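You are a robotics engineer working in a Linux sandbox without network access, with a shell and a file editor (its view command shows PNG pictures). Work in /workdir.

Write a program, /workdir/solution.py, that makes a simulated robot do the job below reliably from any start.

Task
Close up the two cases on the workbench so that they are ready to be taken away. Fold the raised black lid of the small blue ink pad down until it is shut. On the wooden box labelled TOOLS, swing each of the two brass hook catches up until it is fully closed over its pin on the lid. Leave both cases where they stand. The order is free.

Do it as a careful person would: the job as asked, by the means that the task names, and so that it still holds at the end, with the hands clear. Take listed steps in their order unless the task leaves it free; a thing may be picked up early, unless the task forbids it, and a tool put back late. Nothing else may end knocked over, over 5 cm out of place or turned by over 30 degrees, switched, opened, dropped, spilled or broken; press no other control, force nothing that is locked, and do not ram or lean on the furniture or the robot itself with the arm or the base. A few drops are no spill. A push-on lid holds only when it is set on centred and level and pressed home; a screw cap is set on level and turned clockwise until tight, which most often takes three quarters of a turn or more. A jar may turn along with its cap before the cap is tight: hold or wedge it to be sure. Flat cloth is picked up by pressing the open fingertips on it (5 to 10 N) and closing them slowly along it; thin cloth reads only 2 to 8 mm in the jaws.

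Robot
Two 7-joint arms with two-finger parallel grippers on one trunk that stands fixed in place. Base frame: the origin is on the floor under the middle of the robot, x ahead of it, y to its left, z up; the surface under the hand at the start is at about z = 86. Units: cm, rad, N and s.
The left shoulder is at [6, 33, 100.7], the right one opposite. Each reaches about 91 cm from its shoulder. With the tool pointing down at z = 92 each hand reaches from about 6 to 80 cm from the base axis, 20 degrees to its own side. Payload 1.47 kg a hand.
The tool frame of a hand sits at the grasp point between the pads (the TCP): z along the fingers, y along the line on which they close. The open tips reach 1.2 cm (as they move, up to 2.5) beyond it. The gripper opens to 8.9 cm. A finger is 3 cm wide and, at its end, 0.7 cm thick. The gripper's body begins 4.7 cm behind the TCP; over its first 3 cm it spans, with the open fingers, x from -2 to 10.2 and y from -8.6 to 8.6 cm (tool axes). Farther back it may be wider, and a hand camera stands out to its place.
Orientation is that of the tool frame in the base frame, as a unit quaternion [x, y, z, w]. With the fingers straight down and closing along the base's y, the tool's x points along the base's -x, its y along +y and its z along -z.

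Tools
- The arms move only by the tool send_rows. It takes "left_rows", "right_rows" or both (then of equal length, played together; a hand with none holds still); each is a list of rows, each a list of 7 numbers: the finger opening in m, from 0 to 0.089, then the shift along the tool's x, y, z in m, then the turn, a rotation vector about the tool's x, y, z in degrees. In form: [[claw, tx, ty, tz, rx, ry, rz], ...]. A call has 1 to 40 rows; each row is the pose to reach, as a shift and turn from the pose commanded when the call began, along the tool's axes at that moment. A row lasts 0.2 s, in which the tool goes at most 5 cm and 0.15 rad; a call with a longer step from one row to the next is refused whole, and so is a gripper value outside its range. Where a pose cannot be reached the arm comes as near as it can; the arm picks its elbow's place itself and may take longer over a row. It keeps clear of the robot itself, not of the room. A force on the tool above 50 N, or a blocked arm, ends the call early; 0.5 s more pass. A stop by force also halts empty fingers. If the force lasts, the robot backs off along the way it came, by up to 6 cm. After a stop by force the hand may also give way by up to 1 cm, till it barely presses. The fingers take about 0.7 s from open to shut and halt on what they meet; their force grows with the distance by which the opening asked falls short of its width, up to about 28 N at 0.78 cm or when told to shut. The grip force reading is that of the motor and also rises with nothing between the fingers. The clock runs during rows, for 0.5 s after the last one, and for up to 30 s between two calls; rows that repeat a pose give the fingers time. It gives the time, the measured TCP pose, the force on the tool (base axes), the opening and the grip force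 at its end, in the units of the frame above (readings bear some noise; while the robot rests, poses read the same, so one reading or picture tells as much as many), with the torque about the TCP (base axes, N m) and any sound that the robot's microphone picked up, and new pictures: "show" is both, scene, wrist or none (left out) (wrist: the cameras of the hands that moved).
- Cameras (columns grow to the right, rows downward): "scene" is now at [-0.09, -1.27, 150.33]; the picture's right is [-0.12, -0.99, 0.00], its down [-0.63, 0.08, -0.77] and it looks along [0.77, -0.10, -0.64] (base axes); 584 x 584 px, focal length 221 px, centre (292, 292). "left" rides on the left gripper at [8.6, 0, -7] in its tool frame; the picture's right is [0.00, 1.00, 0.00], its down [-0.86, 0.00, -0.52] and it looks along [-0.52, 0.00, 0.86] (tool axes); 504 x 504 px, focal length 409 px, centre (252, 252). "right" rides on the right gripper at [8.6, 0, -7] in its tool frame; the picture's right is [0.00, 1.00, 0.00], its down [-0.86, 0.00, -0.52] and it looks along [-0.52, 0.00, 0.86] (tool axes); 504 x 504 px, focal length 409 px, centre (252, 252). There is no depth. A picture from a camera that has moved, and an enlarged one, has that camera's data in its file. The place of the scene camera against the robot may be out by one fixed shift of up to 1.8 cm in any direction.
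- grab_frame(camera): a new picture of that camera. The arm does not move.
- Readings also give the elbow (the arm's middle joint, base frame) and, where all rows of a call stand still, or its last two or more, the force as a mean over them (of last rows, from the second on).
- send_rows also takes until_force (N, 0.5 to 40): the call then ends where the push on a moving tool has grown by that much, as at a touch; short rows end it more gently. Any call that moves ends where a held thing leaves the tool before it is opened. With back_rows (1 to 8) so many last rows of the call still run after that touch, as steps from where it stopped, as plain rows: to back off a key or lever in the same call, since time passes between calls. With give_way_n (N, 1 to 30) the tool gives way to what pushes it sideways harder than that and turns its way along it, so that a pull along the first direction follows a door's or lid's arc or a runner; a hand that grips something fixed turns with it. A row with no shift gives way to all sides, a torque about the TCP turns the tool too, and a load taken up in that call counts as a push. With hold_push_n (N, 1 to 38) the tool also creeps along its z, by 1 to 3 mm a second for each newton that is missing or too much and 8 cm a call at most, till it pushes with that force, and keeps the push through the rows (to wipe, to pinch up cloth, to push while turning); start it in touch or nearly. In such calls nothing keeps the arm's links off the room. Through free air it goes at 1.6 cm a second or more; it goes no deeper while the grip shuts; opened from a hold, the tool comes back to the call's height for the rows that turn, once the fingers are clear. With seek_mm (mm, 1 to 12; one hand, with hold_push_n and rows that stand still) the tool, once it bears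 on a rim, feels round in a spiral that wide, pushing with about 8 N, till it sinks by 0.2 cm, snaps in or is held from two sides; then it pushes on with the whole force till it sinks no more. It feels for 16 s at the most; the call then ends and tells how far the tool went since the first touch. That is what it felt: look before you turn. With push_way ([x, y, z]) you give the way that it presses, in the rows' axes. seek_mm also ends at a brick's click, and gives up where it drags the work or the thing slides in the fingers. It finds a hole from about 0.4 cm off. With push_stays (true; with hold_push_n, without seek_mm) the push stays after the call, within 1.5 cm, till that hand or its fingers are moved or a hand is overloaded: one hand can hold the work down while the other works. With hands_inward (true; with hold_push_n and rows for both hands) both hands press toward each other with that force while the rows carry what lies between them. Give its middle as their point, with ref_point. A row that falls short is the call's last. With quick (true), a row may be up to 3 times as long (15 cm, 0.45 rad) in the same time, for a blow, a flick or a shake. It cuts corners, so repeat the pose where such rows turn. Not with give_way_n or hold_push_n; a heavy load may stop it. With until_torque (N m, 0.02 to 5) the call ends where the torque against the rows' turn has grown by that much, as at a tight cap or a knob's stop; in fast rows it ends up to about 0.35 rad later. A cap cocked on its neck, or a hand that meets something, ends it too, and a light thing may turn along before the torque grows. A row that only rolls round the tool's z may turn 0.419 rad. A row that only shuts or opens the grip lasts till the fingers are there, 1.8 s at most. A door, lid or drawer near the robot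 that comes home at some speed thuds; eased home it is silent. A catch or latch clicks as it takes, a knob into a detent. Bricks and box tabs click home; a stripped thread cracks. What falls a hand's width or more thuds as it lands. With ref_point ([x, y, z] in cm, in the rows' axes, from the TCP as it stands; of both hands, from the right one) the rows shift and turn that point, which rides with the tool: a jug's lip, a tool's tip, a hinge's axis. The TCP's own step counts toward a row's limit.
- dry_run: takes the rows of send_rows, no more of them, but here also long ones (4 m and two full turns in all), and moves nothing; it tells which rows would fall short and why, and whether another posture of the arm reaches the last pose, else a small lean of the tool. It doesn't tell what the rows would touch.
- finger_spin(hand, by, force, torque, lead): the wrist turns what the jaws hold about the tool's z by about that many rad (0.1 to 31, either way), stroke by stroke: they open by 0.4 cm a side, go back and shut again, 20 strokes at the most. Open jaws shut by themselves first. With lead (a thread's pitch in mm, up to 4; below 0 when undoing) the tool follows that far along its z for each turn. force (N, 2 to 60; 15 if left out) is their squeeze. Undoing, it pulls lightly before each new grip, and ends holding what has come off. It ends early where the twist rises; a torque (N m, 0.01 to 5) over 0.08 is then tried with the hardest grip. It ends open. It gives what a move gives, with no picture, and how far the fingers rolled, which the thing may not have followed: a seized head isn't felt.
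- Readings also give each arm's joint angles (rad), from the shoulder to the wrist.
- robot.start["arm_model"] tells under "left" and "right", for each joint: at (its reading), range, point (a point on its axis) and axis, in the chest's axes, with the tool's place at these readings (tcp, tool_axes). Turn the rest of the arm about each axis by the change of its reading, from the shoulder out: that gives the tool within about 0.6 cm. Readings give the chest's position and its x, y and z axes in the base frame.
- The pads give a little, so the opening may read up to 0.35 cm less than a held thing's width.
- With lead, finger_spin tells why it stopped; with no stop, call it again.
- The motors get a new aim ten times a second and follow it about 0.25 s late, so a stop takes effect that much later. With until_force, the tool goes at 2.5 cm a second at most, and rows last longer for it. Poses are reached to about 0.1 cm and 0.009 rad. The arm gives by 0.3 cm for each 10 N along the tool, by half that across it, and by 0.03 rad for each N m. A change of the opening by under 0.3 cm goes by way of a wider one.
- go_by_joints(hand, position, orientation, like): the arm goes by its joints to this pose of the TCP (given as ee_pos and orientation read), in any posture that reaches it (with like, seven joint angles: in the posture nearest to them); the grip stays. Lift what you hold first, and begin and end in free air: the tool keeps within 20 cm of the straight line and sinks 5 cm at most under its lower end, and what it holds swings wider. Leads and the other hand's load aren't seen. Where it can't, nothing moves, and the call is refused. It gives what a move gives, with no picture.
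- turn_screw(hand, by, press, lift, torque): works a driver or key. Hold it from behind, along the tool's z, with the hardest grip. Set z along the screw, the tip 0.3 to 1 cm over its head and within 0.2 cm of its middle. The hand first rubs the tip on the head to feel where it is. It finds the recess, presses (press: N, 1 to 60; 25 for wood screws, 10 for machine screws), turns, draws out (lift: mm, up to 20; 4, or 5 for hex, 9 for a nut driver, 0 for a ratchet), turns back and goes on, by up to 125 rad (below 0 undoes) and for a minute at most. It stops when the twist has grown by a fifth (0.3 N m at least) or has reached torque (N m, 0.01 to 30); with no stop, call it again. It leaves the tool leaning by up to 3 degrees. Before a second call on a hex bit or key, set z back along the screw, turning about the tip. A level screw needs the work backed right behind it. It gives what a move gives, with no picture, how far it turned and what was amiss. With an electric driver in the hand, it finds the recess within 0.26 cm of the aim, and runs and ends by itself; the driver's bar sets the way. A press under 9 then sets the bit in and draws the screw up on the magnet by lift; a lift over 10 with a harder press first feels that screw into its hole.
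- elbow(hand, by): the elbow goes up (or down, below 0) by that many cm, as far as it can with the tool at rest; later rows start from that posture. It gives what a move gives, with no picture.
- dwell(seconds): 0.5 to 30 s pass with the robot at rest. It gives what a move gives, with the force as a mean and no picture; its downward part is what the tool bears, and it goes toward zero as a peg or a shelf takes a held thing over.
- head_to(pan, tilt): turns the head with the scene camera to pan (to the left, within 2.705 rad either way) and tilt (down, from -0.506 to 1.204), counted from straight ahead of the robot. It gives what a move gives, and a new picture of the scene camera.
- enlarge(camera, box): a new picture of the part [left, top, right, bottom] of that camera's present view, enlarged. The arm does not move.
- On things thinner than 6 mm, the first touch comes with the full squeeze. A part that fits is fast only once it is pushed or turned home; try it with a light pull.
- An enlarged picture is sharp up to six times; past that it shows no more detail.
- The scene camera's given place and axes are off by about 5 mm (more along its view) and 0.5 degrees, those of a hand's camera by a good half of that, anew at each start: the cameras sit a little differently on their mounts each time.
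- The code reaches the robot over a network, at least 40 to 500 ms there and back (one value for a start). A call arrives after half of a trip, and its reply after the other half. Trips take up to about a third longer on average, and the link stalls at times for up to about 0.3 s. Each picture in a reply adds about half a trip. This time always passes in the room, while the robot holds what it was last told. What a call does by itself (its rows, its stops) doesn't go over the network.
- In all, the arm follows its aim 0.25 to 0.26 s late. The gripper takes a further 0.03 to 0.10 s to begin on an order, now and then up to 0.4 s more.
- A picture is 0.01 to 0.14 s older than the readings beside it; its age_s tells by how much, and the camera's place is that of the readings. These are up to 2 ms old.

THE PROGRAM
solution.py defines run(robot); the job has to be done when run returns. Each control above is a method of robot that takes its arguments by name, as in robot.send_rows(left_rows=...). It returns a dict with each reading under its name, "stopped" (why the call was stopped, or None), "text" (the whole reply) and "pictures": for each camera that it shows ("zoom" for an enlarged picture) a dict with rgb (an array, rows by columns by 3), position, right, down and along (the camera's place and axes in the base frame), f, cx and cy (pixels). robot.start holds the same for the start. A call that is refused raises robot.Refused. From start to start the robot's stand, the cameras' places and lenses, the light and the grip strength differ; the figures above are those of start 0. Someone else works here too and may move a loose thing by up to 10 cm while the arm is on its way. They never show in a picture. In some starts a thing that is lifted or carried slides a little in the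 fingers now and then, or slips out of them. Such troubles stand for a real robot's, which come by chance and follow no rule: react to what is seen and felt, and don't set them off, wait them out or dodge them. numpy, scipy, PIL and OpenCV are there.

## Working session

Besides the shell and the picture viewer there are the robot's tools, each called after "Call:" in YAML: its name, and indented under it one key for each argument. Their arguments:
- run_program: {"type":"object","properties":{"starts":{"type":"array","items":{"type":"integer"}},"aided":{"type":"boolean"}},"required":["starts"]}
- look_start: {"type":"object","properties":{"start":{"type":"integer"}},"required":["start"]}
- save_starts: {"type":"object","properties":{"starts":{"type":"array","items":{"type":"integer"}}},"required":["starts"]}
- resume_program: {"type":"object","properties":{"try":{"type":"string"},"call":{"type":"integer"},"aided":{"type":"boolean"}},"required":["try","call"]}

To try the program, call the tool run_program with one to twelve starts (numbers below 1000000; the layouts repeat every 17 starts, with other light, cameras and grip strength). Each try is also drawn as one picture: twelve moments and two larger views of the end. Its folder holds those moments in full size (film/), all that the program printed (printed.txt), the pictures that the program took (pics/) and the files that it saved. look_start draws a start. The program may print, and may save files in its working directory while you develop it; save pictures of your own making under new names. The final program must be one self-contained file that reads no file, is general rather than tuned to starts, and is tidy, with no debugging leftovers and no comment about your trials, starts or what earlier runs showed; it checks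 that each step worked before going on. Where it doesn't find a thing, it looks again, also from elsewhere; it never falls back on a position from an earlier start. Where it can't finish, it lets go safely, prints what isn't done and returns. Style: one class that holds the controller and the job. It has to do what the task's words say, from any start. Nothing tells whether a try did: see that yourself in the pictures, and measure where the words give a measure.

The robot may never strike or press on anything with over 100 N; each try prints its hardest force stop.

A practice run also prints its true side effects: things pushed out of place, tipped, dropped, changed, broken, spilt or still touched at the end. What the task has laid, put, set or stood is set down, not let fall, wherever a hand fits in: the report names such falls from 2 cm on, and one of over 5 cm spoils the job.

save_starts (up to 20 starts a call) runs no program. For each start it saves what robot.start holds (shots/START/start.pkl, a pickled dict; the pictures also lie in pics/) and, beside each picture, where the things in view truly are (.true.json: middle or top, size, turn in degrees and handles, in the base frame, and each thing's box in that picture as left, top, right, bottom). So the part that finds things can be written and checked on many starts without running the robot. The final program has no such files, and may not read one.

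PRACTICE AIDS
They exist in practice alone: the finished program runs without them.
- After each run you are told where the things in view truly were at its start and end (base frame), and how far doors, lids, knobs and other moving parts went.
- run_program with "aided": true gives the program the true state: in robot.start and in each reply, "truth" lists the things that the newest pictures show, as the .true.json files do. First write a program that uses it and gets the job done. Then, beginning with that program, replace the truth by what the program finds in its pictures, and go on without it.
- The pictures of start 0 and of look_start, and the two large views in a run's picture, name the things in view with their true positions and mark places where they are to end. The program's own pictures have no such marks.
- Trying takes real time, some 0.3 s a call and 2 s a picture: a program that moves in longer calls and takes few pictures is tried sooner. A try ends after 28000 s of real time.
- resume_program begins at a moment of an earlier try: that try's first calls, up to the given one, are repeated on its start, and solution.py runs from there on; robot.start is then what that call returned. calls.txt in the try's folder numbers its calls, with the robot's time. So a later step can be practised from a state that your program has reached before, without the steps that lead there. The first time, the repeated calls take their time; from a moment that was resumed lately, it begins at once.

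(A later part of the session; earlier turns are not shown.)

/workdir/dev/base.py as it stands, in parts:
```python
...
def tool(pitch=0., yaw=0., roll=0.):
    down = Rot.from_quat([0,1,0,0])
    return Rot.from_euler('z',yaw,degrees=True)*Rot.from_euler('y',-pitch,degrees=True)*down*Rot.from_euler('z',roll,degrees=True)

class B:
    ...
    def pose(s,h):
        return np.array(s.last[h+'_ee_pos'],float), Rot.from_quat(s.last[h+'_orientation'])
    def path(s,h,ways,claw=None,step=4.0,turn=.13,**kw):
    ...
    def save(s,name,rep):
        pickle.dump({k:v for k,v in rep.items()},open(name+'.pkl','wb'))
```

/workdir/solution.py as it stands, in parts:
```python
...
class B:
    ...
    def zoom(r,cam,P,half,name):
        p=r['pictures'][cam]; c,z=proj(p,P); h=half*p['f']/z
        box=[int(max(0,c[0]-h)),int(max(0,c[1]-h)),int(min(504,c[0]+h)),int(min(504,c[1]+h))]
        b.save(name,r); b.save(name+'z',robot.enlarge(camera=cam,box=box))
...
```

```bash
cd /workdir; cat runs/003_start0/printed.txt | grep goal; python3 -c "
from PIL import Image
import pickle
d='runs/003_start0/'
n=['h1z','h2z','h3z','h4z','p1z','p2z','f1','p1','p2']
im=Image.new('RGB',(504*3,504*3))
for i,s in enumerate(n):
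    r=pickle.load(open(d+s+'.pkl','rb')); p=list(r['pictures'].values())[0]
    a=Image.fromarray(p['rgb']); print(a.size)
    a=a.rotate(180)
    im.paste(a,((i%3)*504,(i//3)*504))
im.save('pics/c1.png')
"
```

```text
left goal [ 52.4  11.5 105.4] at [52.45, 11.53, 105.53] rot err 0.005 F [-0.2, 0.3, 0.1] gap 8.87 stop None t 2.2 q [0.358, -0.314, 0.117, 2.428, -1.428, 0.379, -1.435]
left goal [ 55.4  11.5 107.4] at [55.39, 11.47, 107.28] rot err 0.009 F [-0.5, 0.0, -0.2] gap 8.87 stop None t 4.7 q [0.586, 0.145, -0.173, 1.585, -0.017, 1.337, -2.726]
left goal [ 53.4  16.5 106.4] at [53.36, 16.49, 106.45] rot err 0.004 F [1.1, 0.2, -0.1] gap 8.87 stop None t 7.3 q [1.588, -0.887, -1.124, 2.297, -0.838, 0.705, -3.063]
left goal [ 53.4   7.5 107.4] at [53.41, 7.53, 107.35] rot err 0.007 F [0.8, 0.8, 0.5] gap 8.87 stop None t 10.3 q [1.517, 0.037, -0.853, 1.824, -0.506, 1.138, -1.766]
left goal [ 44.   -5.  106.8] at [43.94, -5.01, 106.92] rot err 0.006 F [0.8, 0.3, -0.2] gap 8.87 stop None t 12.4 q [1.215, 0.398, -0.656, 1.29, 0.335, 1.677, -2.557]
left goal [ 44.    7.  102.8] at [43.85, 6.97, 102.71] rot err 0.005 F [-0.4, 0.5, -0.2] gap 8.87 stop None t 14.7 q [1.255, 0.105, -0.71, 1.745, 0.101, 1.492, -2.964]
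left goal [ 45.  15. 100.] at [45.04, 14.97, 100.13] rot err 0.005 F [-0.5, 0.5, 0.3] gap 0.0 stop None t 16.1 q [1.189, -0.201, -0.702, 2.103, -0.138, 1.199, -2.59]
right goal [ 45. -12. 100.] at [43.97, -12.74, 101.33] rot err 0.123 F [1.0, 0.0, -0.2] gap 8.89 stop None t 19.6 q [2.889, -1.857, -0.572, 1.916, -1.541, 2.595, -3.06]
left goal [45. 15. 91.] at [45.15, 15.11, 90.96] rot err 0.005 F [-0.5, 0.1, -0.2] gap 0.0 stop None t 20.8 q [1.169, -0.082, -0.733, 2.283, -0.066, 0.918, -2.663]
left goal [45. 15. 86.] at [45.03, 14.96, 88.44] rot err 0.007 F [-0.5, 0.7, 0.7] gap 0.0 stop stopped in row 10 (left hand): the force on the tool changed by as much as was asked; the commanded pose now lies on the row's line, as far along as the tool got t 23.4 q [1.164, -0.03, -0.731, 2.321, -0.023, 0.838, -2.695]
left goal [ 45.  15. 100.] at [45.05, 14.92, 100.04] rot err 0.007 F [0.3, 0.4, -0.9] gap 0.0 stop None t 25.8 q [1.141, -0.197, -0.654, 2.11, -0.134, 1.189, -2.599]
left goal [ 45.  15. 100.] at [44.97, 15.06, 99.96] rot err 0.008 F [1.1, 0.5, -0.2] gap 0.0 stop None t 27.6 q [0.81, -0.534, -0.278, 2.662, -1.126, 0.553, -1.758]
(504, 504)
(504, 504)
(504, 504)
(504, 504)
(504, 504)
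(504, 504)
(504, 504)
(504, 504)
(504, 504)
```

View /workdir/pics/c1.png

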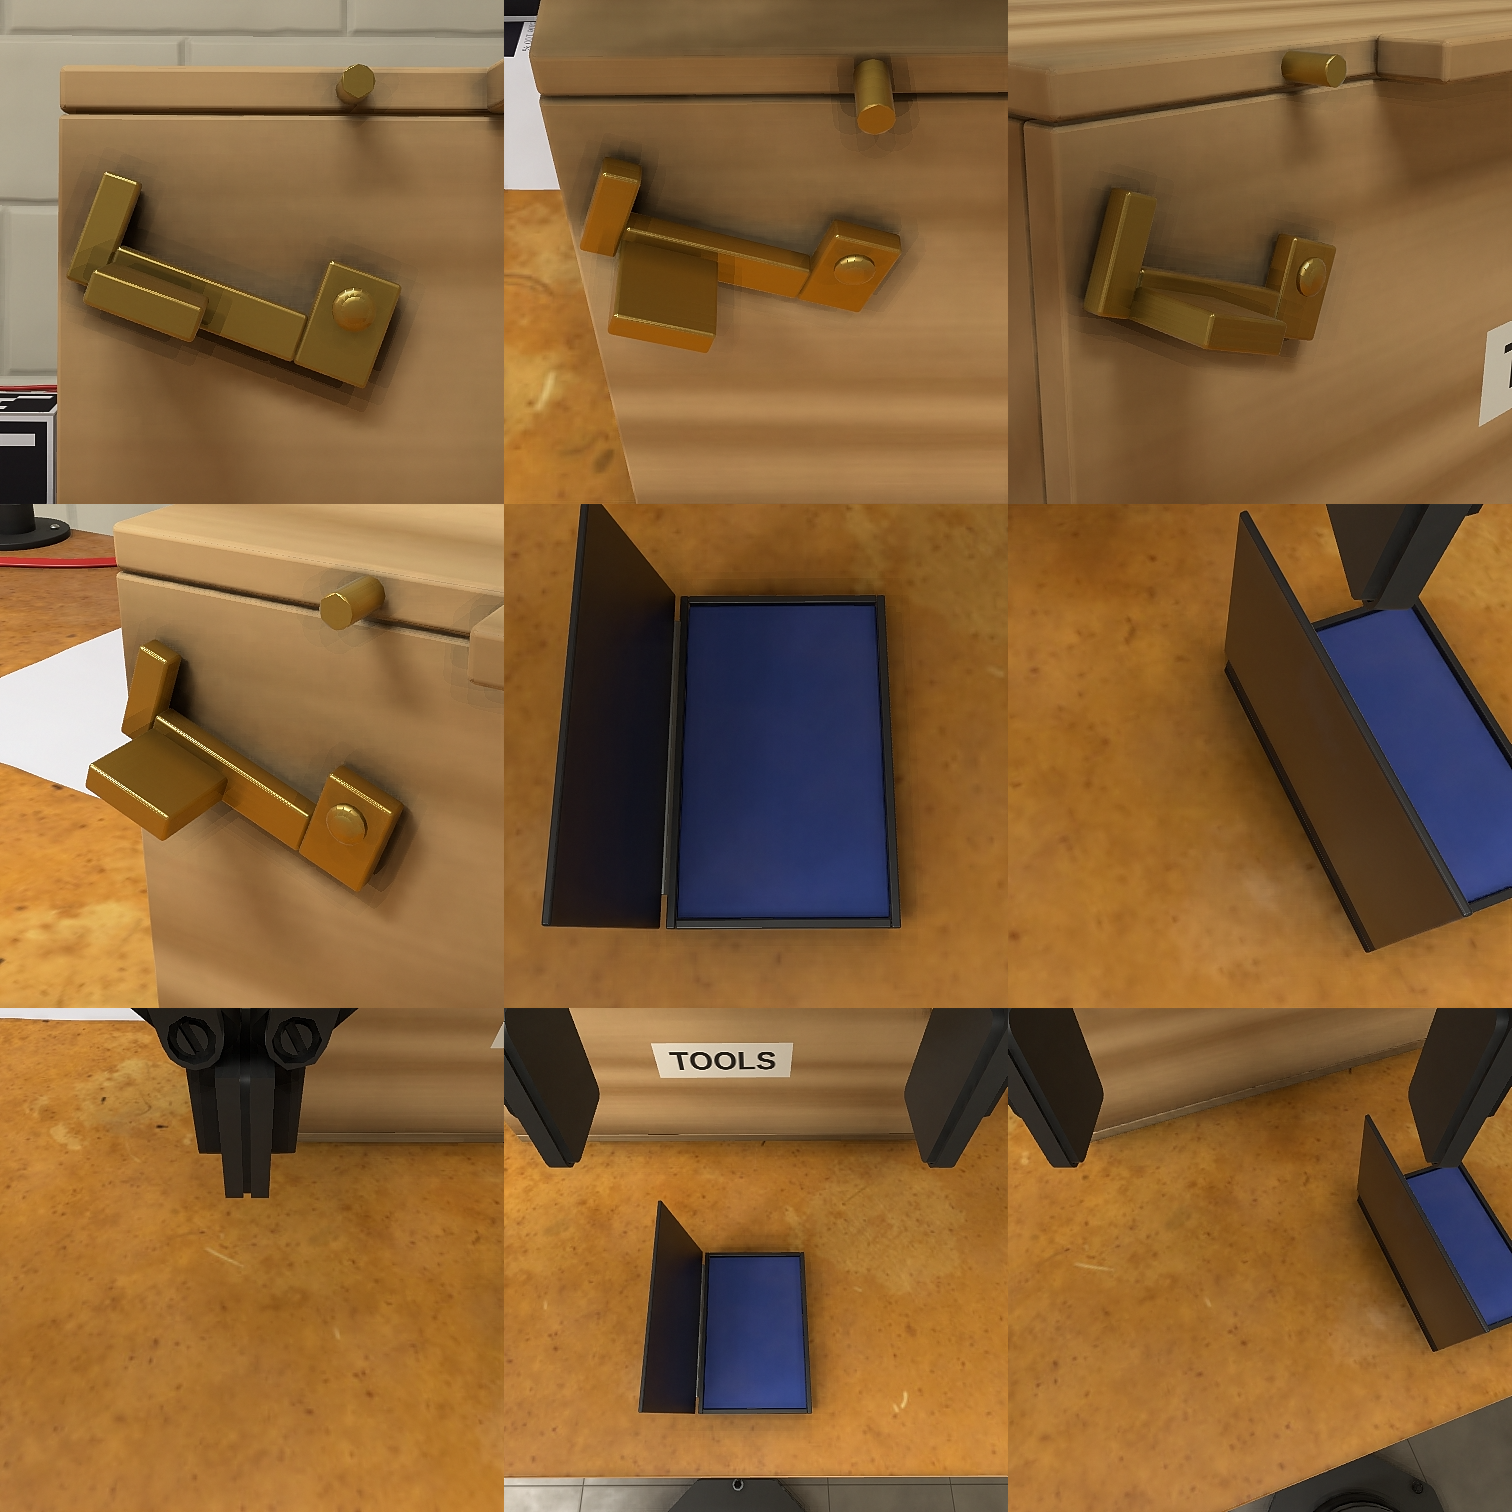

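```bash
cd /workdir; cat > dev/tri.py <<'EOF'
import pickle,numpy as np
d='runs/003_start0/'
names=['h1z','h2z','h3z','h4z','p1z','p2z','f1','p1','p2']
P={s:list(pickle.load(open(d+s+'.pkl','rb'))['pictures'].values())[0] for s in names}
def ray(s,uv):
    i=names.index(s); p=P[s]
    u=504-(uv[0]+.5-(i%3)*504); v=504-(uv[1]+.5-(i//3)*504)
    r=p['along']+p['right']*(u-p['cx'])/p['f']+p['down']*(v-p['cy'])/p['f']
    return p['position'],r/np.linalg.norm(r)
def tri(obs):
    A=np.zeros((3,3));b=np.zeros(3)
    for s,uv in obs.items():
        o,r=ray(s,uv);M=np.eye(3)-np.outer(r,r);A+=M;b+=M@o
    X=np.linalg.solve(A,b)
    return X,max(np.linalg.norm(np.cross(X-ray(s,uv)[0],ray(s,uv)[1])) for s,uv in obs.items())
pts={'rivet':[(352,309),(855,269),(1312,276),(345,824)],
'pin':[(357,81),(877,119),(1335,70),(337,611)],
'bTL':[(331,262),(835,236),(1297,237),(331,774)],
'bTR':[(401,286),(901,252),(1337,244),(394,820)],
'bBR':[(364,388),(859,312),(1315,341),(360,893)],
'bBL':[(296,363),(797,297),None,(299,848)],
't1':[(97,267),(613,315),(1212,314),(91,765)],
't2':[(205,305),(715,335),(1285,324),(171,822)],
't3':[(192,343),(708,352),(1277,355),(163,840)],
't4':[(83,304),(608,332),(1203,348),(85,784)],
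'n1':[(106,172),(603,177),(1124,191),(142,647)],
'n2':[(142,185),(634,185),(1156,195),(167,663)],
'n3':[(103,291),(612,256),(1132,316),None],
'n4':[(67,277),(581,248),(1100,314),(122,731)],
'a1':[(120,248),(627,229),None,(157,716)],
'a2':[(307,317),(808,270),None,(308,816)],
'corner':[(60,118),(540,97),(1055,127),(117,574)],
'lidtop':[(60,66),(533,56),(1050,85),(114,529)],
}
a=np.radians(70)
for k,v in pts.items():
    X,e=tri({n:uv for n,uv in zip(names,v) if uv})
    if k=='rivet': R=X.copy()
    D=X-R
    print(k,X.round(2),round(e,2),'rel',D.round(2),'u,v',np.round([D[1]*np.cos(a)-D[2]*np.sin(a),D[1]*np.sin(a)+D[2]*np.cos(a)],2))
def onplane(s,uv,ax,val):
    o,r=ray(s,uv);return (o+r*(val-o[ax])/r[ax]).round(2)
print('blue',[onplane('p1z',uv,2,87.4) for uv in [(690,605),(876,605),(889,917),(678,917)]])
print('rim',[onplane('p1z',uv,2,87.6) for uv in [(681,596),(885,596),(901,927),(667,927)]])
print('lidtop',tri({'p1':(660,1201),'p2':(1367,1116)}),tri({'p1z':(543,924),'p2z':(1470,914)}))
print('label',[onplane('p1',uv,0,58.4) for uv in [(651,1043),(793,1043),(791,1077),(660,1077)]])
print('bottom',[onplane('p1',uv,0,58.4) for uv in [(700,1133),(700,1141)]])
r=pickle.load(open(d+'f1.pkl','rb'));print(r['left_ee_pos'])
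print('finger',[onplane('f1',uv,2,100.13-2.45) for uv in [(225,1197),(269,1197)]],[onplane('f1',uv,0,45.04-1.5) for uv in [(199,1153),(296,1153),(218,1075),(276,1075),(190,1070),(165,1050)]])
EOF
python3 dev/tri.py; python3 -c "
from PIL import Image
im=Image.new('RGB',(584*2,584))
import glob
fs=sorted(glob.glob('/workdir/runs/003_start0/pics/*zoom.png'))
im.paste(Image.open(fs[-1]),(0,0)); im.paste(Image.open(sorted(glob.glob('/workdir/runs/003_start0/pics/*right.png'))[-1]),(584,0)); im.save('/workdir/pics/c2.png')"
```

```text
rivet [57.64  9.62 99.88] 0.12 rel [0. 0. 0.] u,v [0. 0.]
pin [ 57.22   9.61 103.91] 0.07 rel [-0.41 -0.01  4.03] u,v [-3.79  1.37]
bTL [ 57.73  10.   100.72] 0.11 rel [0.1  0.38 0.84] u,v [-0.66  0.65]
bTR [ 57.72   8.73 100.27] 0.12 rel [ 0.09 -0.89  0.39] u,v [-0.67 -0.7 ]
bBR [57.74  9.38 98.42] 0.13 rel [ 0.1  -0.24 -1.46] u,v [ 1.29 -0.72]
bBL [57.88 10.69 98.86] 0.09 rel [ 0.24  1.07 -1.02] u,v [1.33 0.66]
t1 [ 55.98  13.95 100.68] 0.1 rel [-1.66  4.33  0.8 ] u,v [0.73 4.34]
t2 [ 55.99  12.21 100.05] 0.11 rel [-1.64  2.59  0.17] u,v [0.73 2.49]
t3 [56.   12.4  99.52] 0.12 rel [-1.63  2.78 -0.36] u,v [1.29 2.49]
t4 [ 56.    14.15 100.16] 0.12 rel [-1.64  4.53  0.28] u,v [1.29 4.35]
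n1 [ 57.78  14.09 102.3 ] 0.04 rel [0.15 4.47 2.42] u,v [-0.74  5.03]
n2 [ 57.74  13.49 102.11] 0.07 rel [0.11 3.87 2.23] u,v [-0.77  4.4 ]
n3 [ 57.77  14.13 100.19] 0.11 rel [0.13 4.51 0.31] u,v [1.25 4.35]
n4 [ 57.77  14.76 100.41] 0.11 rel [0.13 5.14 0.53] u,v [1.26 5.01]
a1 [ 57.83  13.86 100.92] 0.07 rel [0.2  4.24 1.04] u,v [0.48 4.34]
a2 [57.87 10.49 99.67] 0.08 rel [ 0.23  0.87 -0.21] u,v [0.49 0.75]
corner [ 58.38  15.03 103.39] 0.12 rel [0.74 5.41 3.51] u,v [-1.45  6.28]
lidtop [ 58.38  15.02 104.21] 0.16 rel [0.74 5.4  4.33] u,v [-2.22  6.56]
blue [array([47.52, -1.68, 87.4 ]), array([47.47, -8.28, 87.4 ]), array([37.05, -8.2 , 87.4 ]), array([37.1 , -1.65, 87.4 ])]
rim [array([47.79, -1.37, 87.6 ]), array([47.73, -8.59, 87.6 ]), array([36.76, -8.53, 87.6 ]), array([36.81, -1.35, 87.6 ])]
lidtop (array([47.60110263,  0.21404651, 95.49314931]), np.float64(0.018516394796042855)) (array([36.78851501,  0.27689163, 95.66723505]), np.float64(0.011141951408765826))
label [array([58.4 ,  1.45, 96.26]), array([58.4 , -7.43, 96.2 ]), array([58.4 , -7.53, 93.45]), array([58.4 ,  1.48, 93.52])]
bottom [array([58.4 , -0.51, 87.56]), array([58.4 , -0.38, 86.52])]
[45.04, 14.97, 100.13]
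finger [array([44.09, 15.75, 97.68]), array([44.09, 14.45, 97.68])] [array([43.54, 16.22, 99.98]), array([43.54, 13.89, 99.98]), array([ 43.54,  15.61, 102.06]), array([ 43.54,  14.47, 102.06]), array([ 43.54,  16.15, 102.16]), array([ 43.54,  16.56, 102.57])]
```

View /workdir/pics/c2.png

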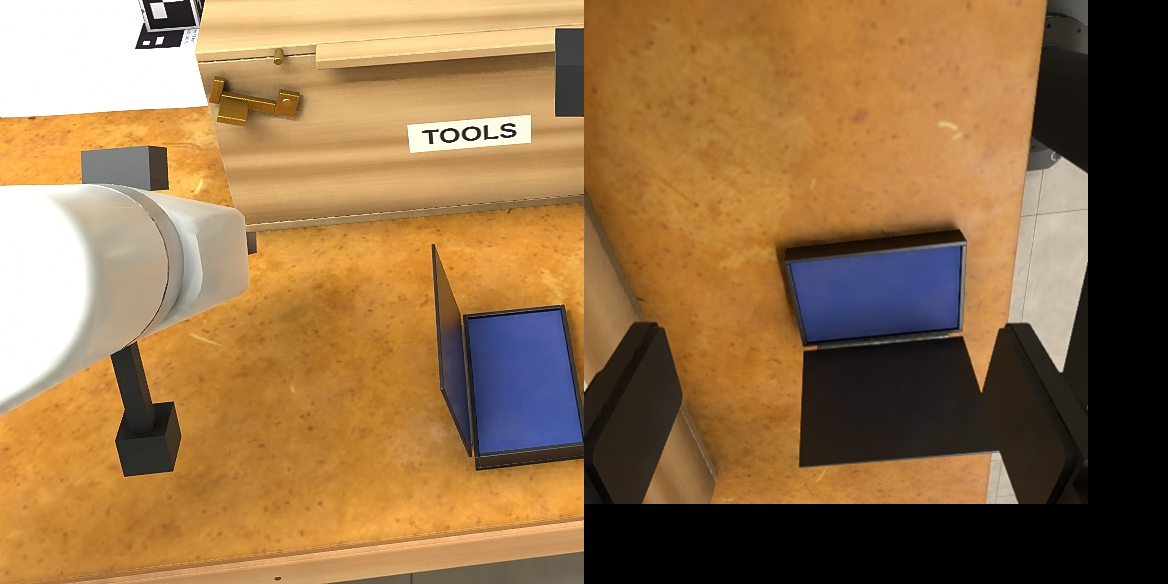

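```bash
cd /workdir; cat dev/base.py > solution.py; cat >> solution.py <<'EOF'
def run(robot):
    b=B(robot)
    T={t['name']:t for t in robot.start['truth']}
    pl=np.array(T['left tool box catch']['pivot']); pr=np.array(T['right tool box catch']['pivot'])
    H=np.array(T['ink pad lid']['pivot'])
    def tr(r):
        print('    ',[(t['name'],t.get('now'),t['centre']) for t in r.get('truth',[]) if 'pad' in t['name'] or 'box' in t['name']], r['text'].split('head pan')[1].split('\n')[1:])
    R=tool(0)
    def lid(th,r=5.8):
        a=np.radians(th)
        c=H+r*np.array([0,-np.cos(a),np.sin(a)])+.3*np.array([0,np.sin(a),np.cos(a)])
        return (c-R.apply([0,-.7,2.45]),R)
    b.path('left',[(lid(125)[0]+[0,0,8],R)],claw=0)
    b.path('left',[lid(125)],step=2)
    for th in (105,90,70,50,30,15,5):
        r=b.path('left',[lid(th)],step=.5,show='wrist'); tr(r)
    r=b.path('left',[lid(-8)],step=.15,until_force=4,show='wrist'); tr(r)
    p,_=b.pose('left')
    r=b.path('left',[(p+[0,0,16],R)],show='wrist'); tr(r); b.save('shut',r)
    for hand,piv,sg in (('left',pl,1),('right',pr,-1)):
        R=tool(60)
        def hook(th,v,back=0,extra=0):
            a=np.radians(th)
            u=1.3
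            c=piv+np.array([-2.4-back,sg*(u*np.cos(a)+v*np.sin(a)-extra),-u*np.sin(a)+v*np.cos(a)])
            return (c-R.apply([-1.5,-.7*sg,2.45-1.6/np.cos(np.radians(30))]),R)
        r=b.path(hand,[hook(90,3.3,5)],claw=0,show='wrist'); tr(r)
        r=b.path(hand,[hook(90,3.3)],step=1,show='wrist'); tr(r)
        for th,v in ((75,3.3),(60,3.4),(45,3.5),(30,3.7),(20,3.8),(12,3.9),(6,4.0)):
            r=b.path(hand,[hook(th,v)],step=.3,show='wrist'); tr(r)
        r=b.path(hand,[hook(0,4.0,0,.6)],step=.1,until_force=4,show='wrist'); tr(r)
        r=b.path(hand,[hook(10,4.0),hook(10,4.0,5)],step=1,show='wrist'); tr(r)
        r=b.path(hand,[(piv+[-7,2*sg,6],R)],claw=.089,show='wrist'); tr(r); b.save(hand+'shut',r)
EOF
```

```text
(no output)
```

Call:
run_program:
  starts: [0]
  aided: true

```text
start 0: the program ran to its end; ended at 52 s after 35 calls; force stops 0; side effects: none; picture: runs/004_start0/film.png
truly, at the start (base frame, cm): ink pad lid middle [42.0, -0.5, 91.5], turned to 100.2 degrees (shut 0.0, open 150.0); left tool box catch middle [57.7, 12.0, 99.6], turned to 70.0 degrees (shut 0.0, open 70.0); right tool box catch middle [57.7, -18.1, 99.6], turned to 70.0 degrees (shut 0.0, open 70.0); ink pad middle [42.0, -5.0, 86.8], turned 0.0 degrees; tool box lid middle [67.9, -3.0, 103.5], turned to -0.0 degrees (shut 0.0, open 105.0); tool box middle [68.4, -3.0, 94.5], turned -90.0 degrees
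truly, at the end (base frame, cm): ink pad lid middle [42.0, -5.3, 87.7], turned to -0.0 degrees (shut 0.0, open 150.0); left tool box catch middle [57.8, 10.3, 101.9], turned to 0.0 degrees (shut 0.0, open 70.0); right tool box catch middle [57.7, -16.0, 101.9], turned to 0.0 degrees (shut 0.0, open 70.0); tool box lid middle [67.9, -2.9, 103.5], turned to -0.0 degrees (shut 0.0, open 105.0); ink pad middle [42.0, -5.1, 86.8], turned 0.0 degrees; tool box middle [68.4, -2.9, 94.5], turned -90.0 degrees; marker cube middle [87.6, 23.5, 88.5], turned -90.0 degrees; sensor cable middle [78.8, -32.5, 76.7]; paper sheet middle [85.0, 32.1, 86.0]
truly, parts that move: ink pad lid turns from 0 (shut) to 150 (open) degrees: 100.2 at the start, -0 to 100.2 on the way, -0 at the end; left tool box catch turns from 0 (shut) to 70 (open) degrees: 70 at the start, -0 to 70 on the way, 0 at the end; right tool box catch turns from 0 (shut) to 70 (open) degrees: 70 at the start, -0 to 70 on the way, 0 at the end; tool box lid turns from 0 (shut) to 105 (open) degrees: -0 at the start, -0 to -0 on the way, -0 at the end
ap 0.0 stop None t 46.4 q [0.838, -0.312, -0.518, 2.464, -1.864, 0.386, -1.215]
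     [('ink pad lid', -0.0, [42.0, -5.3, 87.7]), ('left tool box catch', 0.0, [57.7, 10.0, 101.9]), ('right tool box catch', -0.0, [57.7, -16.3, 101.9]), ('tool box lid', -0.0, [67.9, -3.1, 103.5]), ('tool box', None, [68.4, -3.1, 94.5]), ('ink pad', None, [42.0, -5.1, 86.8])] []
right goal [ 54.73 -17.91 102.24] at [54.69, -18.19, 101.98] rot err 0.009 F [-2.8, -5.4, -1.8] gap 0.0 stop None t 47.5 q [0.838, -0.311, -0.513, 2.464, -1.845, 0.393, -1.227]
     [('ink pad lid', -0.0, [42.0, -5.3, 87.7]), ('left tool box catch', 0.0, [57.7, 10.1, 101.9]), ('right tool box catch', -0.0, [57.7, -16.3, 101.9]), ('tool box lid', -0.0, [67.9, -3.1, 103.5]), ('tool box', None, [68.4, -3.1, 94.5]), ('ink pad', None, [42.0, -5.1, 86.8])] []
right goal [ 54.73 -16.9  102.4 ] at [54.69, -18.01, 102.09] rot err 0.004 F [0.1, 0.3, -0.5] gap 0.0 stop stopped in row 4 (right hand): the force on the tool changed by as much as was asked; the commanded pose now lies on the row's line, as far along as the tool got t 48.9 q [0.836, -0.311, -0.504, 2.463, -1.838, 0.398, -1.236]
     [('ink pad lid', -0.0, [42.0, -5.3, 87.7]), ('left tool box catch', 0.0, [57.8, 10.3, 101.9]), ('right tool box catch', 0.0, [57.7, -16.0, 101.9]), ('tool box lid', -0.0, [67.9, -2.9, 103.5]), ('tool box', None, [68.4, -2.9, 94.5]), ('ink pad', None, [42.0, -5.1, 86.8])] ["stopped in row 4 (right hand): the force on the tool changed by as much as was asked; the commanded pose now lies on the row's line, as far along as the tool got"]
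right goal [ 49.73 -18.17 102.12] at [49.65, -18.44, 102.25] rot err 0.004 F [0.0, 0.0, 1.0] gap 0.0 stop None t 50.7 q [0.798, -0.508, -0.419, 2.632, -1.772, 0.475, -1.312]
     [('ink pad lid', -0.0, [42.0, -5.3, 87.7]), ('left tool box catch', 0.0, [57.8, 10.3, 101.9]), ('right tool box catch', 0.0, [57.7, -16.0, 101.9]), ('ink pad', None, [42.0, -5.1, 86.8]), ('tool box lid', -0.0, [67.9, -2.9, 103.5]), ('tool box', None, [68.4, -2.9, 94.5])] []
right goal [ 51.4 -17.5 105.4] at [51.44, -17.36, 105.36] rot err 0.002 F [0.1, 0.2, 0.3] gap 8.91 stop None t 52.0 q [0.806, -0.476, -0.403, 2.543, -1.628, 0.473, -1.445]
     [('ink pad lid', -0.0, [42.0, -5.3, 87.7]), ('left tool box catch', 0.0, [57.8, 10.3, 101.9]), ('right tool box catch', 0.0, [57.7, -16.0, 101.9]), ('tool box lid', -0.0, [67.9, -2.9, 103.5]), ('ink pad', None, [42.0, -5.1, 86.8]), ('tool box', None, [68.4, -2.9, 94.5])] []
```

```bash
cd /workdir; sed -e "s/('tool box lid'[^)]*)//; s/ q \[.*//; s/(.ink pad., None/(pad/; s/tool box catch//g; s/: the force on the tool changed[^\"]*got//" runs/004_start0/printed.txt | cut -c1-260; python3 -c "
from PIL import Image
import glob
fs=sorted(glob.glob('runs/004_start0/pics/0*.png'))[3:]
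print(fs)
im=Image.new('RGB',(300*6,300*6))
for i,f in enumerate(fs):
    im.paste(Image.open(f).rotate(180).resize((300,300)),((i%6)*300,(i//6)*300))
im.save('pics/c1.png')
"
```

```text
left goal [ 42.     2.97 102.63] at [42.07, 3.03, 102.71] rot err 0.006 F [0.0, 0.3, 0.7] gap 0.0 stop None t 1.6
left goal [42.    2.97 94.63] at [42.01, 2.85, 94.69] rot err 0.006 F [-0.3, 0.2, -0.3] gap 0.0 stop None t 3.2
left goal [42.    1.19 95.57] at [41.95, 1.28, 95.46] rot err 0.006 F [-0.4, 0.1, -0.4] gap 0.0 stop None t 4.5
     [('ink pad lid', 97.5, [42.0, -0.7, 91.5]), ('left ', 70.0, [57.7, 12.0, 99.6]), ('right ', 70.0, [57.7, -18.1, 99.6]), (pad, [42.0, -5.0, 86.8]), ('tool box', None, [68.4, -3.0, 94.5]), ] []
left goal [42.   -0.3  95.85] at [41.86, -0.35, 95.8] rot err 0.004 F [-0.1, 0.0, 0.8] gap 0.0 stop None t 6.0
     [('ink pad lid', 84.8, [42.0, -1.5, 91.5]), ('left ', 70.0, [57.7, 12.0, 99.6]), ('right ', 70.0, [57.7, -18.1, 99.6]), (pad, [42.0, -5.0, 86.8]), ('tool box', None, [68.4, -3.0, 94.5]), ] []
left goal [42.  -2.3 95.6] at [42.1, -2.3, 95.64] rot err 0.004 F [-1.2, -0.7, 0.1] gap 0.0 stop None t 7.4
     [('ink pad lid', 68.3, [42.0, -2.7, 91.3]), ('left ', 70.0, [57.7, 12.0, 99.6]), ('right ', 70.0, [57.7, -18.1, 99.6]), (pad, [42.0, -5.0, 86.8]), ('tool box', None, [68.4, -3.0, 94.5]), ] []
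left goal [42.   -4.1  94.69] at [41.93, -4.18, 94.62] rot err 0.007 F [-0.8, 0.2, 0.9] gap 0.0 stop None t 9.0
     [('ink pad lid', 11.4, [42.0, -5.2, 88.5]), ('left ', 70.0, [57.7, 12.0, 99.6]), ('right ', 70.0, [57.7, -18.1, 99.6]), (pad, [42.0, -5.0, 86.8]), ('tool box', None, [68.4, -3.0, 94.5]), ] []
left goal [42.   -5.47 93.21] at [42.06, -5.42, 93.33] rot err 0.007 F [-0.5, 0.2, 0.2] gap 0.0 stop None t 10.4
     [('ink pad lid', -0.0, [42.0, -5.3, 87.7]), ('left ', 70.0, [57.7, 12.0, 99.6]), ('right ', 70.0, [57.7, -18.1, 99.6]), (pad, [42.0, -5.0, 86.8]), ('tool box', None, [68.4, -3.0, 94.5]), ] ['heard: thud']
left goal [42.   -6.12 91.84] at [41.97, -6.17, 91.8] rot err 0.003 F [-0.4, 0.3, -0.9] gap 0.0 stop None t 11.8
     [('ink pad lid', -0.0, [42.0, -5.3, 87.7]), ('left ', 70.0, [57.7, 12.0, 99.6]), ('right ', 70.0, [57.7, -18.1, 99.6]), (pad, [42.0, -5.0, 86.8]), ('tool box', None, [68.4, -3.0, 94.5]), ] []
left goal [42.   -6.35 90.85] at [42.02, -6.18, 90.75] rot err 0.005 F [-0.8, -0.2, -0.4] gap 0.0 stop None t 12.8
     [('ink pad lid', -0.0, [42.0, -5.3, 87.7]), ('left ', 70.0, [57.7, 12.0, 99.6]), ('right ', 70.0, [57.7, -18.1, 99.6]), (pad, [42.0, -5.0, 86.8]), ('tool box', None, [68.4, -3.0, 94.5]), ] []
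left goal [42.   -6.39 89.54] at [42.04, -6.46, 90.26] rot err 0.007 F [0.2, -0.9, 0.1] gap 0.0 stop stopped in row 7 (left hand) t 14.9
     [('ink pad lid', -0.0, [42.0, -5.3, 87.7]), ('left ', 70.0, [57.7, 12.0, 99.6]), ('right ', 70.0, [57.7, -18.1, 99.6]), (pad, [42.0, -5.1, 86.8]), ('tool box', None, [68.4, -3.0, 94.5]), ] ["stopped in row 7 (left hand)"]
left goal [ 42.04  -6.46 106.26] at [42.14, -6.17, 106.12] rot err 0.006 F [0.1, 0.4, -0.8] gap 0.0 stop None t 16.4
     [('ink pad lid', -0.0, [42.0, -5.3, 87.7]), ('left ', 70.0, [57.7, 12.0, 99.6]), ('right ', 70.0, [57.7, -18.1, 99.6]), (pad, [42.0, -5.1, 86.8]), , ('tool box', None, [68.4, -3.0, 94.5])] []
left goal [49.73 13.5  97.1 ] at [49.56, 13.27, 97.18] rot err 0.003 F [-0.4, -0.1, -0.3] gap 0.0 stop None t 18.9
     [('ink pad lid', -0.0, [42.0, -5.3, 87.7]), ('left ', 70.0, [57.7, 12.0, 99.6]), ('right ', 70.0, [57.7, -18.1, 99.6]), (pad, [42.0, -5.1, 86.8]), , ('tool box', None, [68.4, -3.0, 94.5])] []
left goal [54.73 13.5  97.1 ] at [54.79, 13.56, 97.13] rot err 0.003 F [-0.5, 0.5, 0.4] gap 0.0 stop None t 20.7
     [('ink pad lid', -0.0, [42.0, -5.3, 87.7]), ('left ', 70.0, [57.7, 12.0, 99.6]), ('right ', 70.0, [57.7, -18.1, 99.6]), ('tool box', None, [68.4, -3.0, 94.5]), , (pad, [42.0, -5.1, 86.8])] []
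left goal [54.73 13.72 98.  ] at [54.67, 13.68, 98.04] rot err 0.003 F [-0.1, 0.0, -0.3] gap 0.0 stop None t 21.9
     [('ink pad lid', -0.0, [42.0, -5.3, 87.7]), ('left ', 70.0, [57.7, 12.0, 99.6]), ('right ', 70.0, [57.7, -18.1, 99.6]), , ('tool box', None, [68.4, -3.0, 94.5]), (pad, [42.0, -5.1, 86.8])] []
left goal [54.73 13.79 98.98] at [54.7, 13.86, 98.9] rot err 0.007 F [-0.3, 0.4, -1.3] gap 0.0 stop None t 23.4
     [('ink pad lid', -0.0, [42.0, -5.3, 87.7]), ('left ', 63.7, [57.7, 12.0, 99.9]), ('right ', 70.0, [57.7, -18.1, 99.6]), , ('tool box', None, [68.4, -3.0, 94.5]), (pad, [42.0, -5.1, 86.8])] []
left goal [54.73 13.59 99.96] at [54.73, 13.57, 99.97] rot err 0.002 F [0.0, 0.8, -0.6] gap 0.0 stop None t 24.8
     [('ink pad lid', -0.0, [42.0, -5.3, 87.7]), ('left ', 46.6, [57.7, 11.8, 100.6]), ('right ', 70.0, [57.7, -18.1, 99.6]), , ('tool box', None, [68.4, -3.0, 94.5]), (pad, [42.0, -5.1, 86.8])] []
left goal [ 54.73  13.18 100.96] at [54.87, 13.17, 100.98] rot err 0.002 F [-1.4, 0.0, 0.1] gap 0.0 stop None t 26.2
     [('ink pad lid', -0.0, [42.0, -5.3, 87.7]), ('left ', 27.1, [57.7, 11.2, 101.3]), ('right ', 70.0, [57.7, -18.1, 99.6]), , ('tool box', None, [68.4, -3.0, 94.5]), (pad, [42.0, -5.1, 86.8])] []
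left goal [ 54.73  12.72 101.53] at [54.62, 12.74, 101.55] rot err 0.002 F [0.3, 1.4, -1.2] gap 0.0 stop None t 27.4
     [('ink pad lid', -0.0, [42.0, -5.3, 87.7]), ('left ', 15.5, [57.7, 10.8, 101.6]), ('right ', 70.0, [57.7, -18.1, 99.6]), , ('tool box', None, [68.4, -3.0, 94.5]), (pad, [42.0, -5.1, 86.8])] []
left goal [ 54.73  12.28 101.95] at [54.67, 12.31, 101.89] rot err 0.003 F [-0.8, 0.7, -0.5] gap 0.0 stop None t 28.6
     [('ink pad lid', -0.0, [42.0, -5.3, 87.7]), ('left ', 4.7, [57.7, 10.4, 101.8]), ('right ', 70.0, [57.7, -18.1, 99.6]), , ('tool box', None, [68.4, -3.0, 94.5]), (pad, [42.0, -5.1, 86.8])] []
left goal [ 54.73  11.91 102.24] at [54.82, 12.09, 102.16] rot err 0.005 F [-1.2, 4.0, -0.3] gap 0.0 stop None t 29.6
     [('ink pad lid', -0.0, [42.0, -5.3, 87.7]), ('left ', -0.0, [57.7, 10.2, 101.9]), ('right ', 70.0, [57.7, -18.1, 99.6]), , ('tool box', None, [68.4, -3.0, 94.5]), (pad, [42.0, -5.1, 86.8])] []
left goal [ 54.73  10.9  102.4 ] at [54.78, 11.94, 102.24] rot err 0.007 F [-0.1, 0.8, 0.1] gap 0.0 stop stopped in row 4 (left hand) t 31.2
     [('ink pad lid', -0.0, [42.0, -5.3, 87.7]), ('left ', 0.0, [57.7, 10.0, 101.9]), ('right ', 70.0, [57.7, -18.2, 99.6]), , ('tool box', None, [68.4, -3.1, 94.5]), (pad, [42.0, -5.1, 86.8])] ["stopped in row 4 (left hand)"]
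left goal [ 49.73  12.17 102.12] at [49.72, 12.32, 102.08] rot err 0.009 F [-0.2, 1.4, -0.7] gap 0.0 stop None t 33.0
     [('ink pad lid', -0.0, [42.0, -5.3, 87.7]), ('left ', -0.0, [57.7, 10.0, 101.9]), ('right ', 70.0, [57.7, -18.2, 99.6]), , (pad, [42.0, -5.1, 86.8]), ('tool box', None, [68.4, -3.1, 94.5])] []
left goal [ 51.4  11.5 105.4] at [51.44, 11.47, 105.42] rot err 0.003 F [-0.8, 0.2, 0.6] gap 8.89 stop None t 34.3
     [('ink pad lid', -0.0, [42.0, -5.3, 87.7]), ('left ', -0.0, [57.7, 10.0, 101.9]), ('right ', 70.0, [57.7, -18.2, 99.6]), , ('tool box', None, [68.4, -3.1, 94.5]), (pad, [42.0, -5.1, 86.8])] []
right goal [ 49.73 -19.5   97.1 ] at [49.9, -19.6, 97.08] rot err 0.002 F [0.0, 0.0, 1.1] gap 0.0 stop None t 36.7
     [('ink pad lid', -0.0, [42.0, -5.3, 87.7]), ('left ', -0.0, [57.7, 10.0, 101.9]), ('right ', 70.0, [57.7, -18.2, 99.6]), (pad, [42.0, -5.1, 86.8]), , ('tool box', None, [68.4, -3.1, 94.5])] []
right goal [ 54.73 -19.5   97.1 ] at [54.6, -19.46, 97.04] rot err 0.003 F [0.9, -0.6, 0.0] gap 0.0 stop None t 38.3
     [('ink pad lid', -0.0, [42.0, -5.3, 87.7]), ('left ', -0.0, [57.7, 10.0, 101.9]), ('right ', 70.0, [57.7, -18.2, 99.6]), (pad, [42.0, -5.1, 86.8]), ('tool box', None, [68.4, -3.1, 94.5]), ] []
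right goal [ 54.73 -19.72  98.  ] at [54.73, -19.67, 98.04] rot err 0.0 F [-0.2, -0.8, 0.1] gap 0.0 stop None t 39.8
     [('ink pad lid', -0.0, [42.0, -5.3, 87.7]), ('left ', -0.0, [57.7, 10.0, 101.9]), ('right ', 70.0, [57.7, -18.2, 99.6]), , ('tool box', None, [68.4, -3.1, 94.5]), (pad, [42.0, -5.1, 86.8])] []
right goal [ 54.73 -19.79  98.98] at [54.65, -19.76, 99.01] rot err 0.003 F [-0.7, 0.1, -1.7] gap 0.0 stop None t 41.2
     [('ink pad lid', -0.0, [42.0, -5.3, 87.7]), ('left ', 0.0, [57.7, 10.0, 101.9]), ('right ', 61.4, [57.7, -18.1, 100.0]), , ('tool box', None, [68.4, -3.1, 94.5]), (pad, [42.0, -5.1, 86.8])] []
right goal [ 54.73 -19.59  99.96] at [54.71, -19.57, 100.0] rot err 0.007 F [0.2, -0.1, -1.1] gap 0.0 stop None t 42.6
     [('ink pad lid', -0.0, [42.0, -5.3, 87.7]), ('left ', 0.0, [57.7, 10.0, 101.9]), ('right ', 45.3, [57.7, -17.9, 100.7]), , ('tool box', None, [68.4, -3.1, 94.5]), (pad, [42.0, -5.1, 86.8])] []
right goal [ 54.73 -19.18 100.96] at [54.69, -19.27, 100.96] rot err 0.003 F [-0.9, -0.9, -2.1] gap 0.0 stop None t 44.0
     [('ink pad lid', -0.0, [42.0, -5.3, 87.7]), ('left ', 0.0, [57.7, 10.0, 101.9]), ('right ', 27.3, [57.7, -17.4, 101.3]), , ('tool box', None, [68.4, -3.1, 94.5]), (pad, [42.0, -5.1, 86.8])] []
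right goal [ 54.73 -18.72 101.53] at [54.87, -18.72, 101.56] rot err 0.005 F [-0.6, -0.5, -1.7] gap 0.0 stop None t 45.2
     [('ink pad lid', -0.0, [42.0, -5.3, 87.7]), ('left ', 0.0, [57.7, 10.0, 101.9]), ('right ', 10.4, [57.7, -16.8, 101.7]), , ('tool box', None, [68.4, -3.1, 94.5]), (pad, [42.0, -5.1, 86.8])] []
right goal [ 54.73 -18.28 101.95] at [54.72, -18.26, 101.95] rot err 0.006 F [1.0, -1.8, -0.1] gap 0.0 stop None t 46.4
     [('ink pad lid', -0.0, [42.0, -5.3, 87.7]), ('left ', 0.0, [57.7, 10.0, 101.9]), ('right ', -0.0, [57.7, -16.3, 101.9]), , ('tool box', None, [68.4, -3.1, 94.5]), (pad, [42.0, -5.1, 86.8])] []
right goal [ 54.73 -17.91 102.24] at [54.69, -18.19, 101.98] rot err 0.009 F [-2.8, -5.4, -1.8] gap 0.0 stop None t 47.5
     [('ink pad lid', -0.0, [42.0, -5.3, 87.7]), ('left ', 0.0, [57.7, 10.1, 101.9]), ('right ', -0.0, [57.7, -16.3, 101.9]), , ('tool box', None, [68.4, -3.1, 94.5]), (pad, [42.0, -5.1, 86.8])] []
right goal [ 54.73 -16.9  102.4 ] at [54.69, -18.01, 102.09] rot err 0.004 F [0.1, 0.3, -0.5] gap 0.0 stop stopped in row 4 (right hand) t 48.9
     [('ink pad lid', -0.0, [42.0, -5.3, 87.7]), ('left ', 0.0, [57.8, 10.3, 101.9]), ('right ', 0.0, [57.7, -16.0, 101.9]), , ('tool box', None, [68.4, -2.9, 94.5]), (pad, [42.0, -5.1, 86.8])] ["stopped in row 4 (right hand)"]
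right goal [ 49.73 -18.17 102.12] at [49.65, -18.44, 102.25] rot err 0.004 F [0.0, 0.0, 1.0] gap 0.0 stop None t 50.7
     [('ink pad lid', -0.0, [42.0, -5.3, 87.7]), ('left ', 0.0, [57.8, 10.3, 101.9]), ('right ', 0.0, [57.7, -16.0, 101.9]), (pad, [42.0, -5.1, 86.8]), , ('tool box', None, [68.4, -2.9, 94.5])] []
right goal [ 51.4 -17.5 105.4] at [51.44, -17.36, 105.36] rot err 0.002 F [0.1, 0.2, 0.3] gap 8.91 stop None t 52.0
     [('ink pad lid', -0.0, [42.0, -5.3, 87.7]), ('left ', 0.0, [57.8, 10.3, 101.9]), ('right ', 0.0, [57.7, -16.0, 101.9]), , (pad, [42.0, -5.1, 86.8]), ('tool box', None, [68.4, -2.9, 94.5])] []
['runs/004_start0/pics/003_left.png', 'runs/004_start0/pics/004_left.png', 'runs/004_start0/pics/006_left.png', 'runs/004_start0/pics/007_left.png', 'runs/004_start0/pics/008_left.png', 'runs/004_start0/pics/009_left.png', 'runs/004_start0/pics/011_left.png', 'runs/004_start0/pics/012_left.png', 'runs/004_start0/pics/013_left.png', 'runs/004_start0/pics/014_left.png', 'runs/004_start0/pics/016_left.png', 'runs/004_start0/pics/017_left.png', 'runs/004_start0/pics/018_left.png', 'runs/004_start0/pics/019_left.png', 'runs/004_start0/pics/021_left.png', 'runs/004_start0/pics/022_left.png', 'runs/004_start0/pics/023_left.png', 'runs/004_start0/pics/024_left.png', 'runs/004_start0/pics/025_left.png', 'runs/004_start0/pics/027_left.png', 'runs/004_start0/pics/028_left.png', 'runs/004_start0/pics/029_right.png', 'runs/004_start0/pics/031_right.png', 'runs/004_start0/pics/032_right.png', 'runs/004_start0/pics/033_right.png', 'runs/004_start0/pics/034_right.png', 'runs/004_start0/pics/036_right.png', 'runs/004_start0/pics/037_right.png', 'runs/004_start0/pics/038_right.png', 'runs/004_start0/pics/039_right.png', 'runs/004_start0/pics/040_right.png', 'runs/004_start0/pics/042_right.png',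 'runs/004_start0/pics/043_right.png']
```

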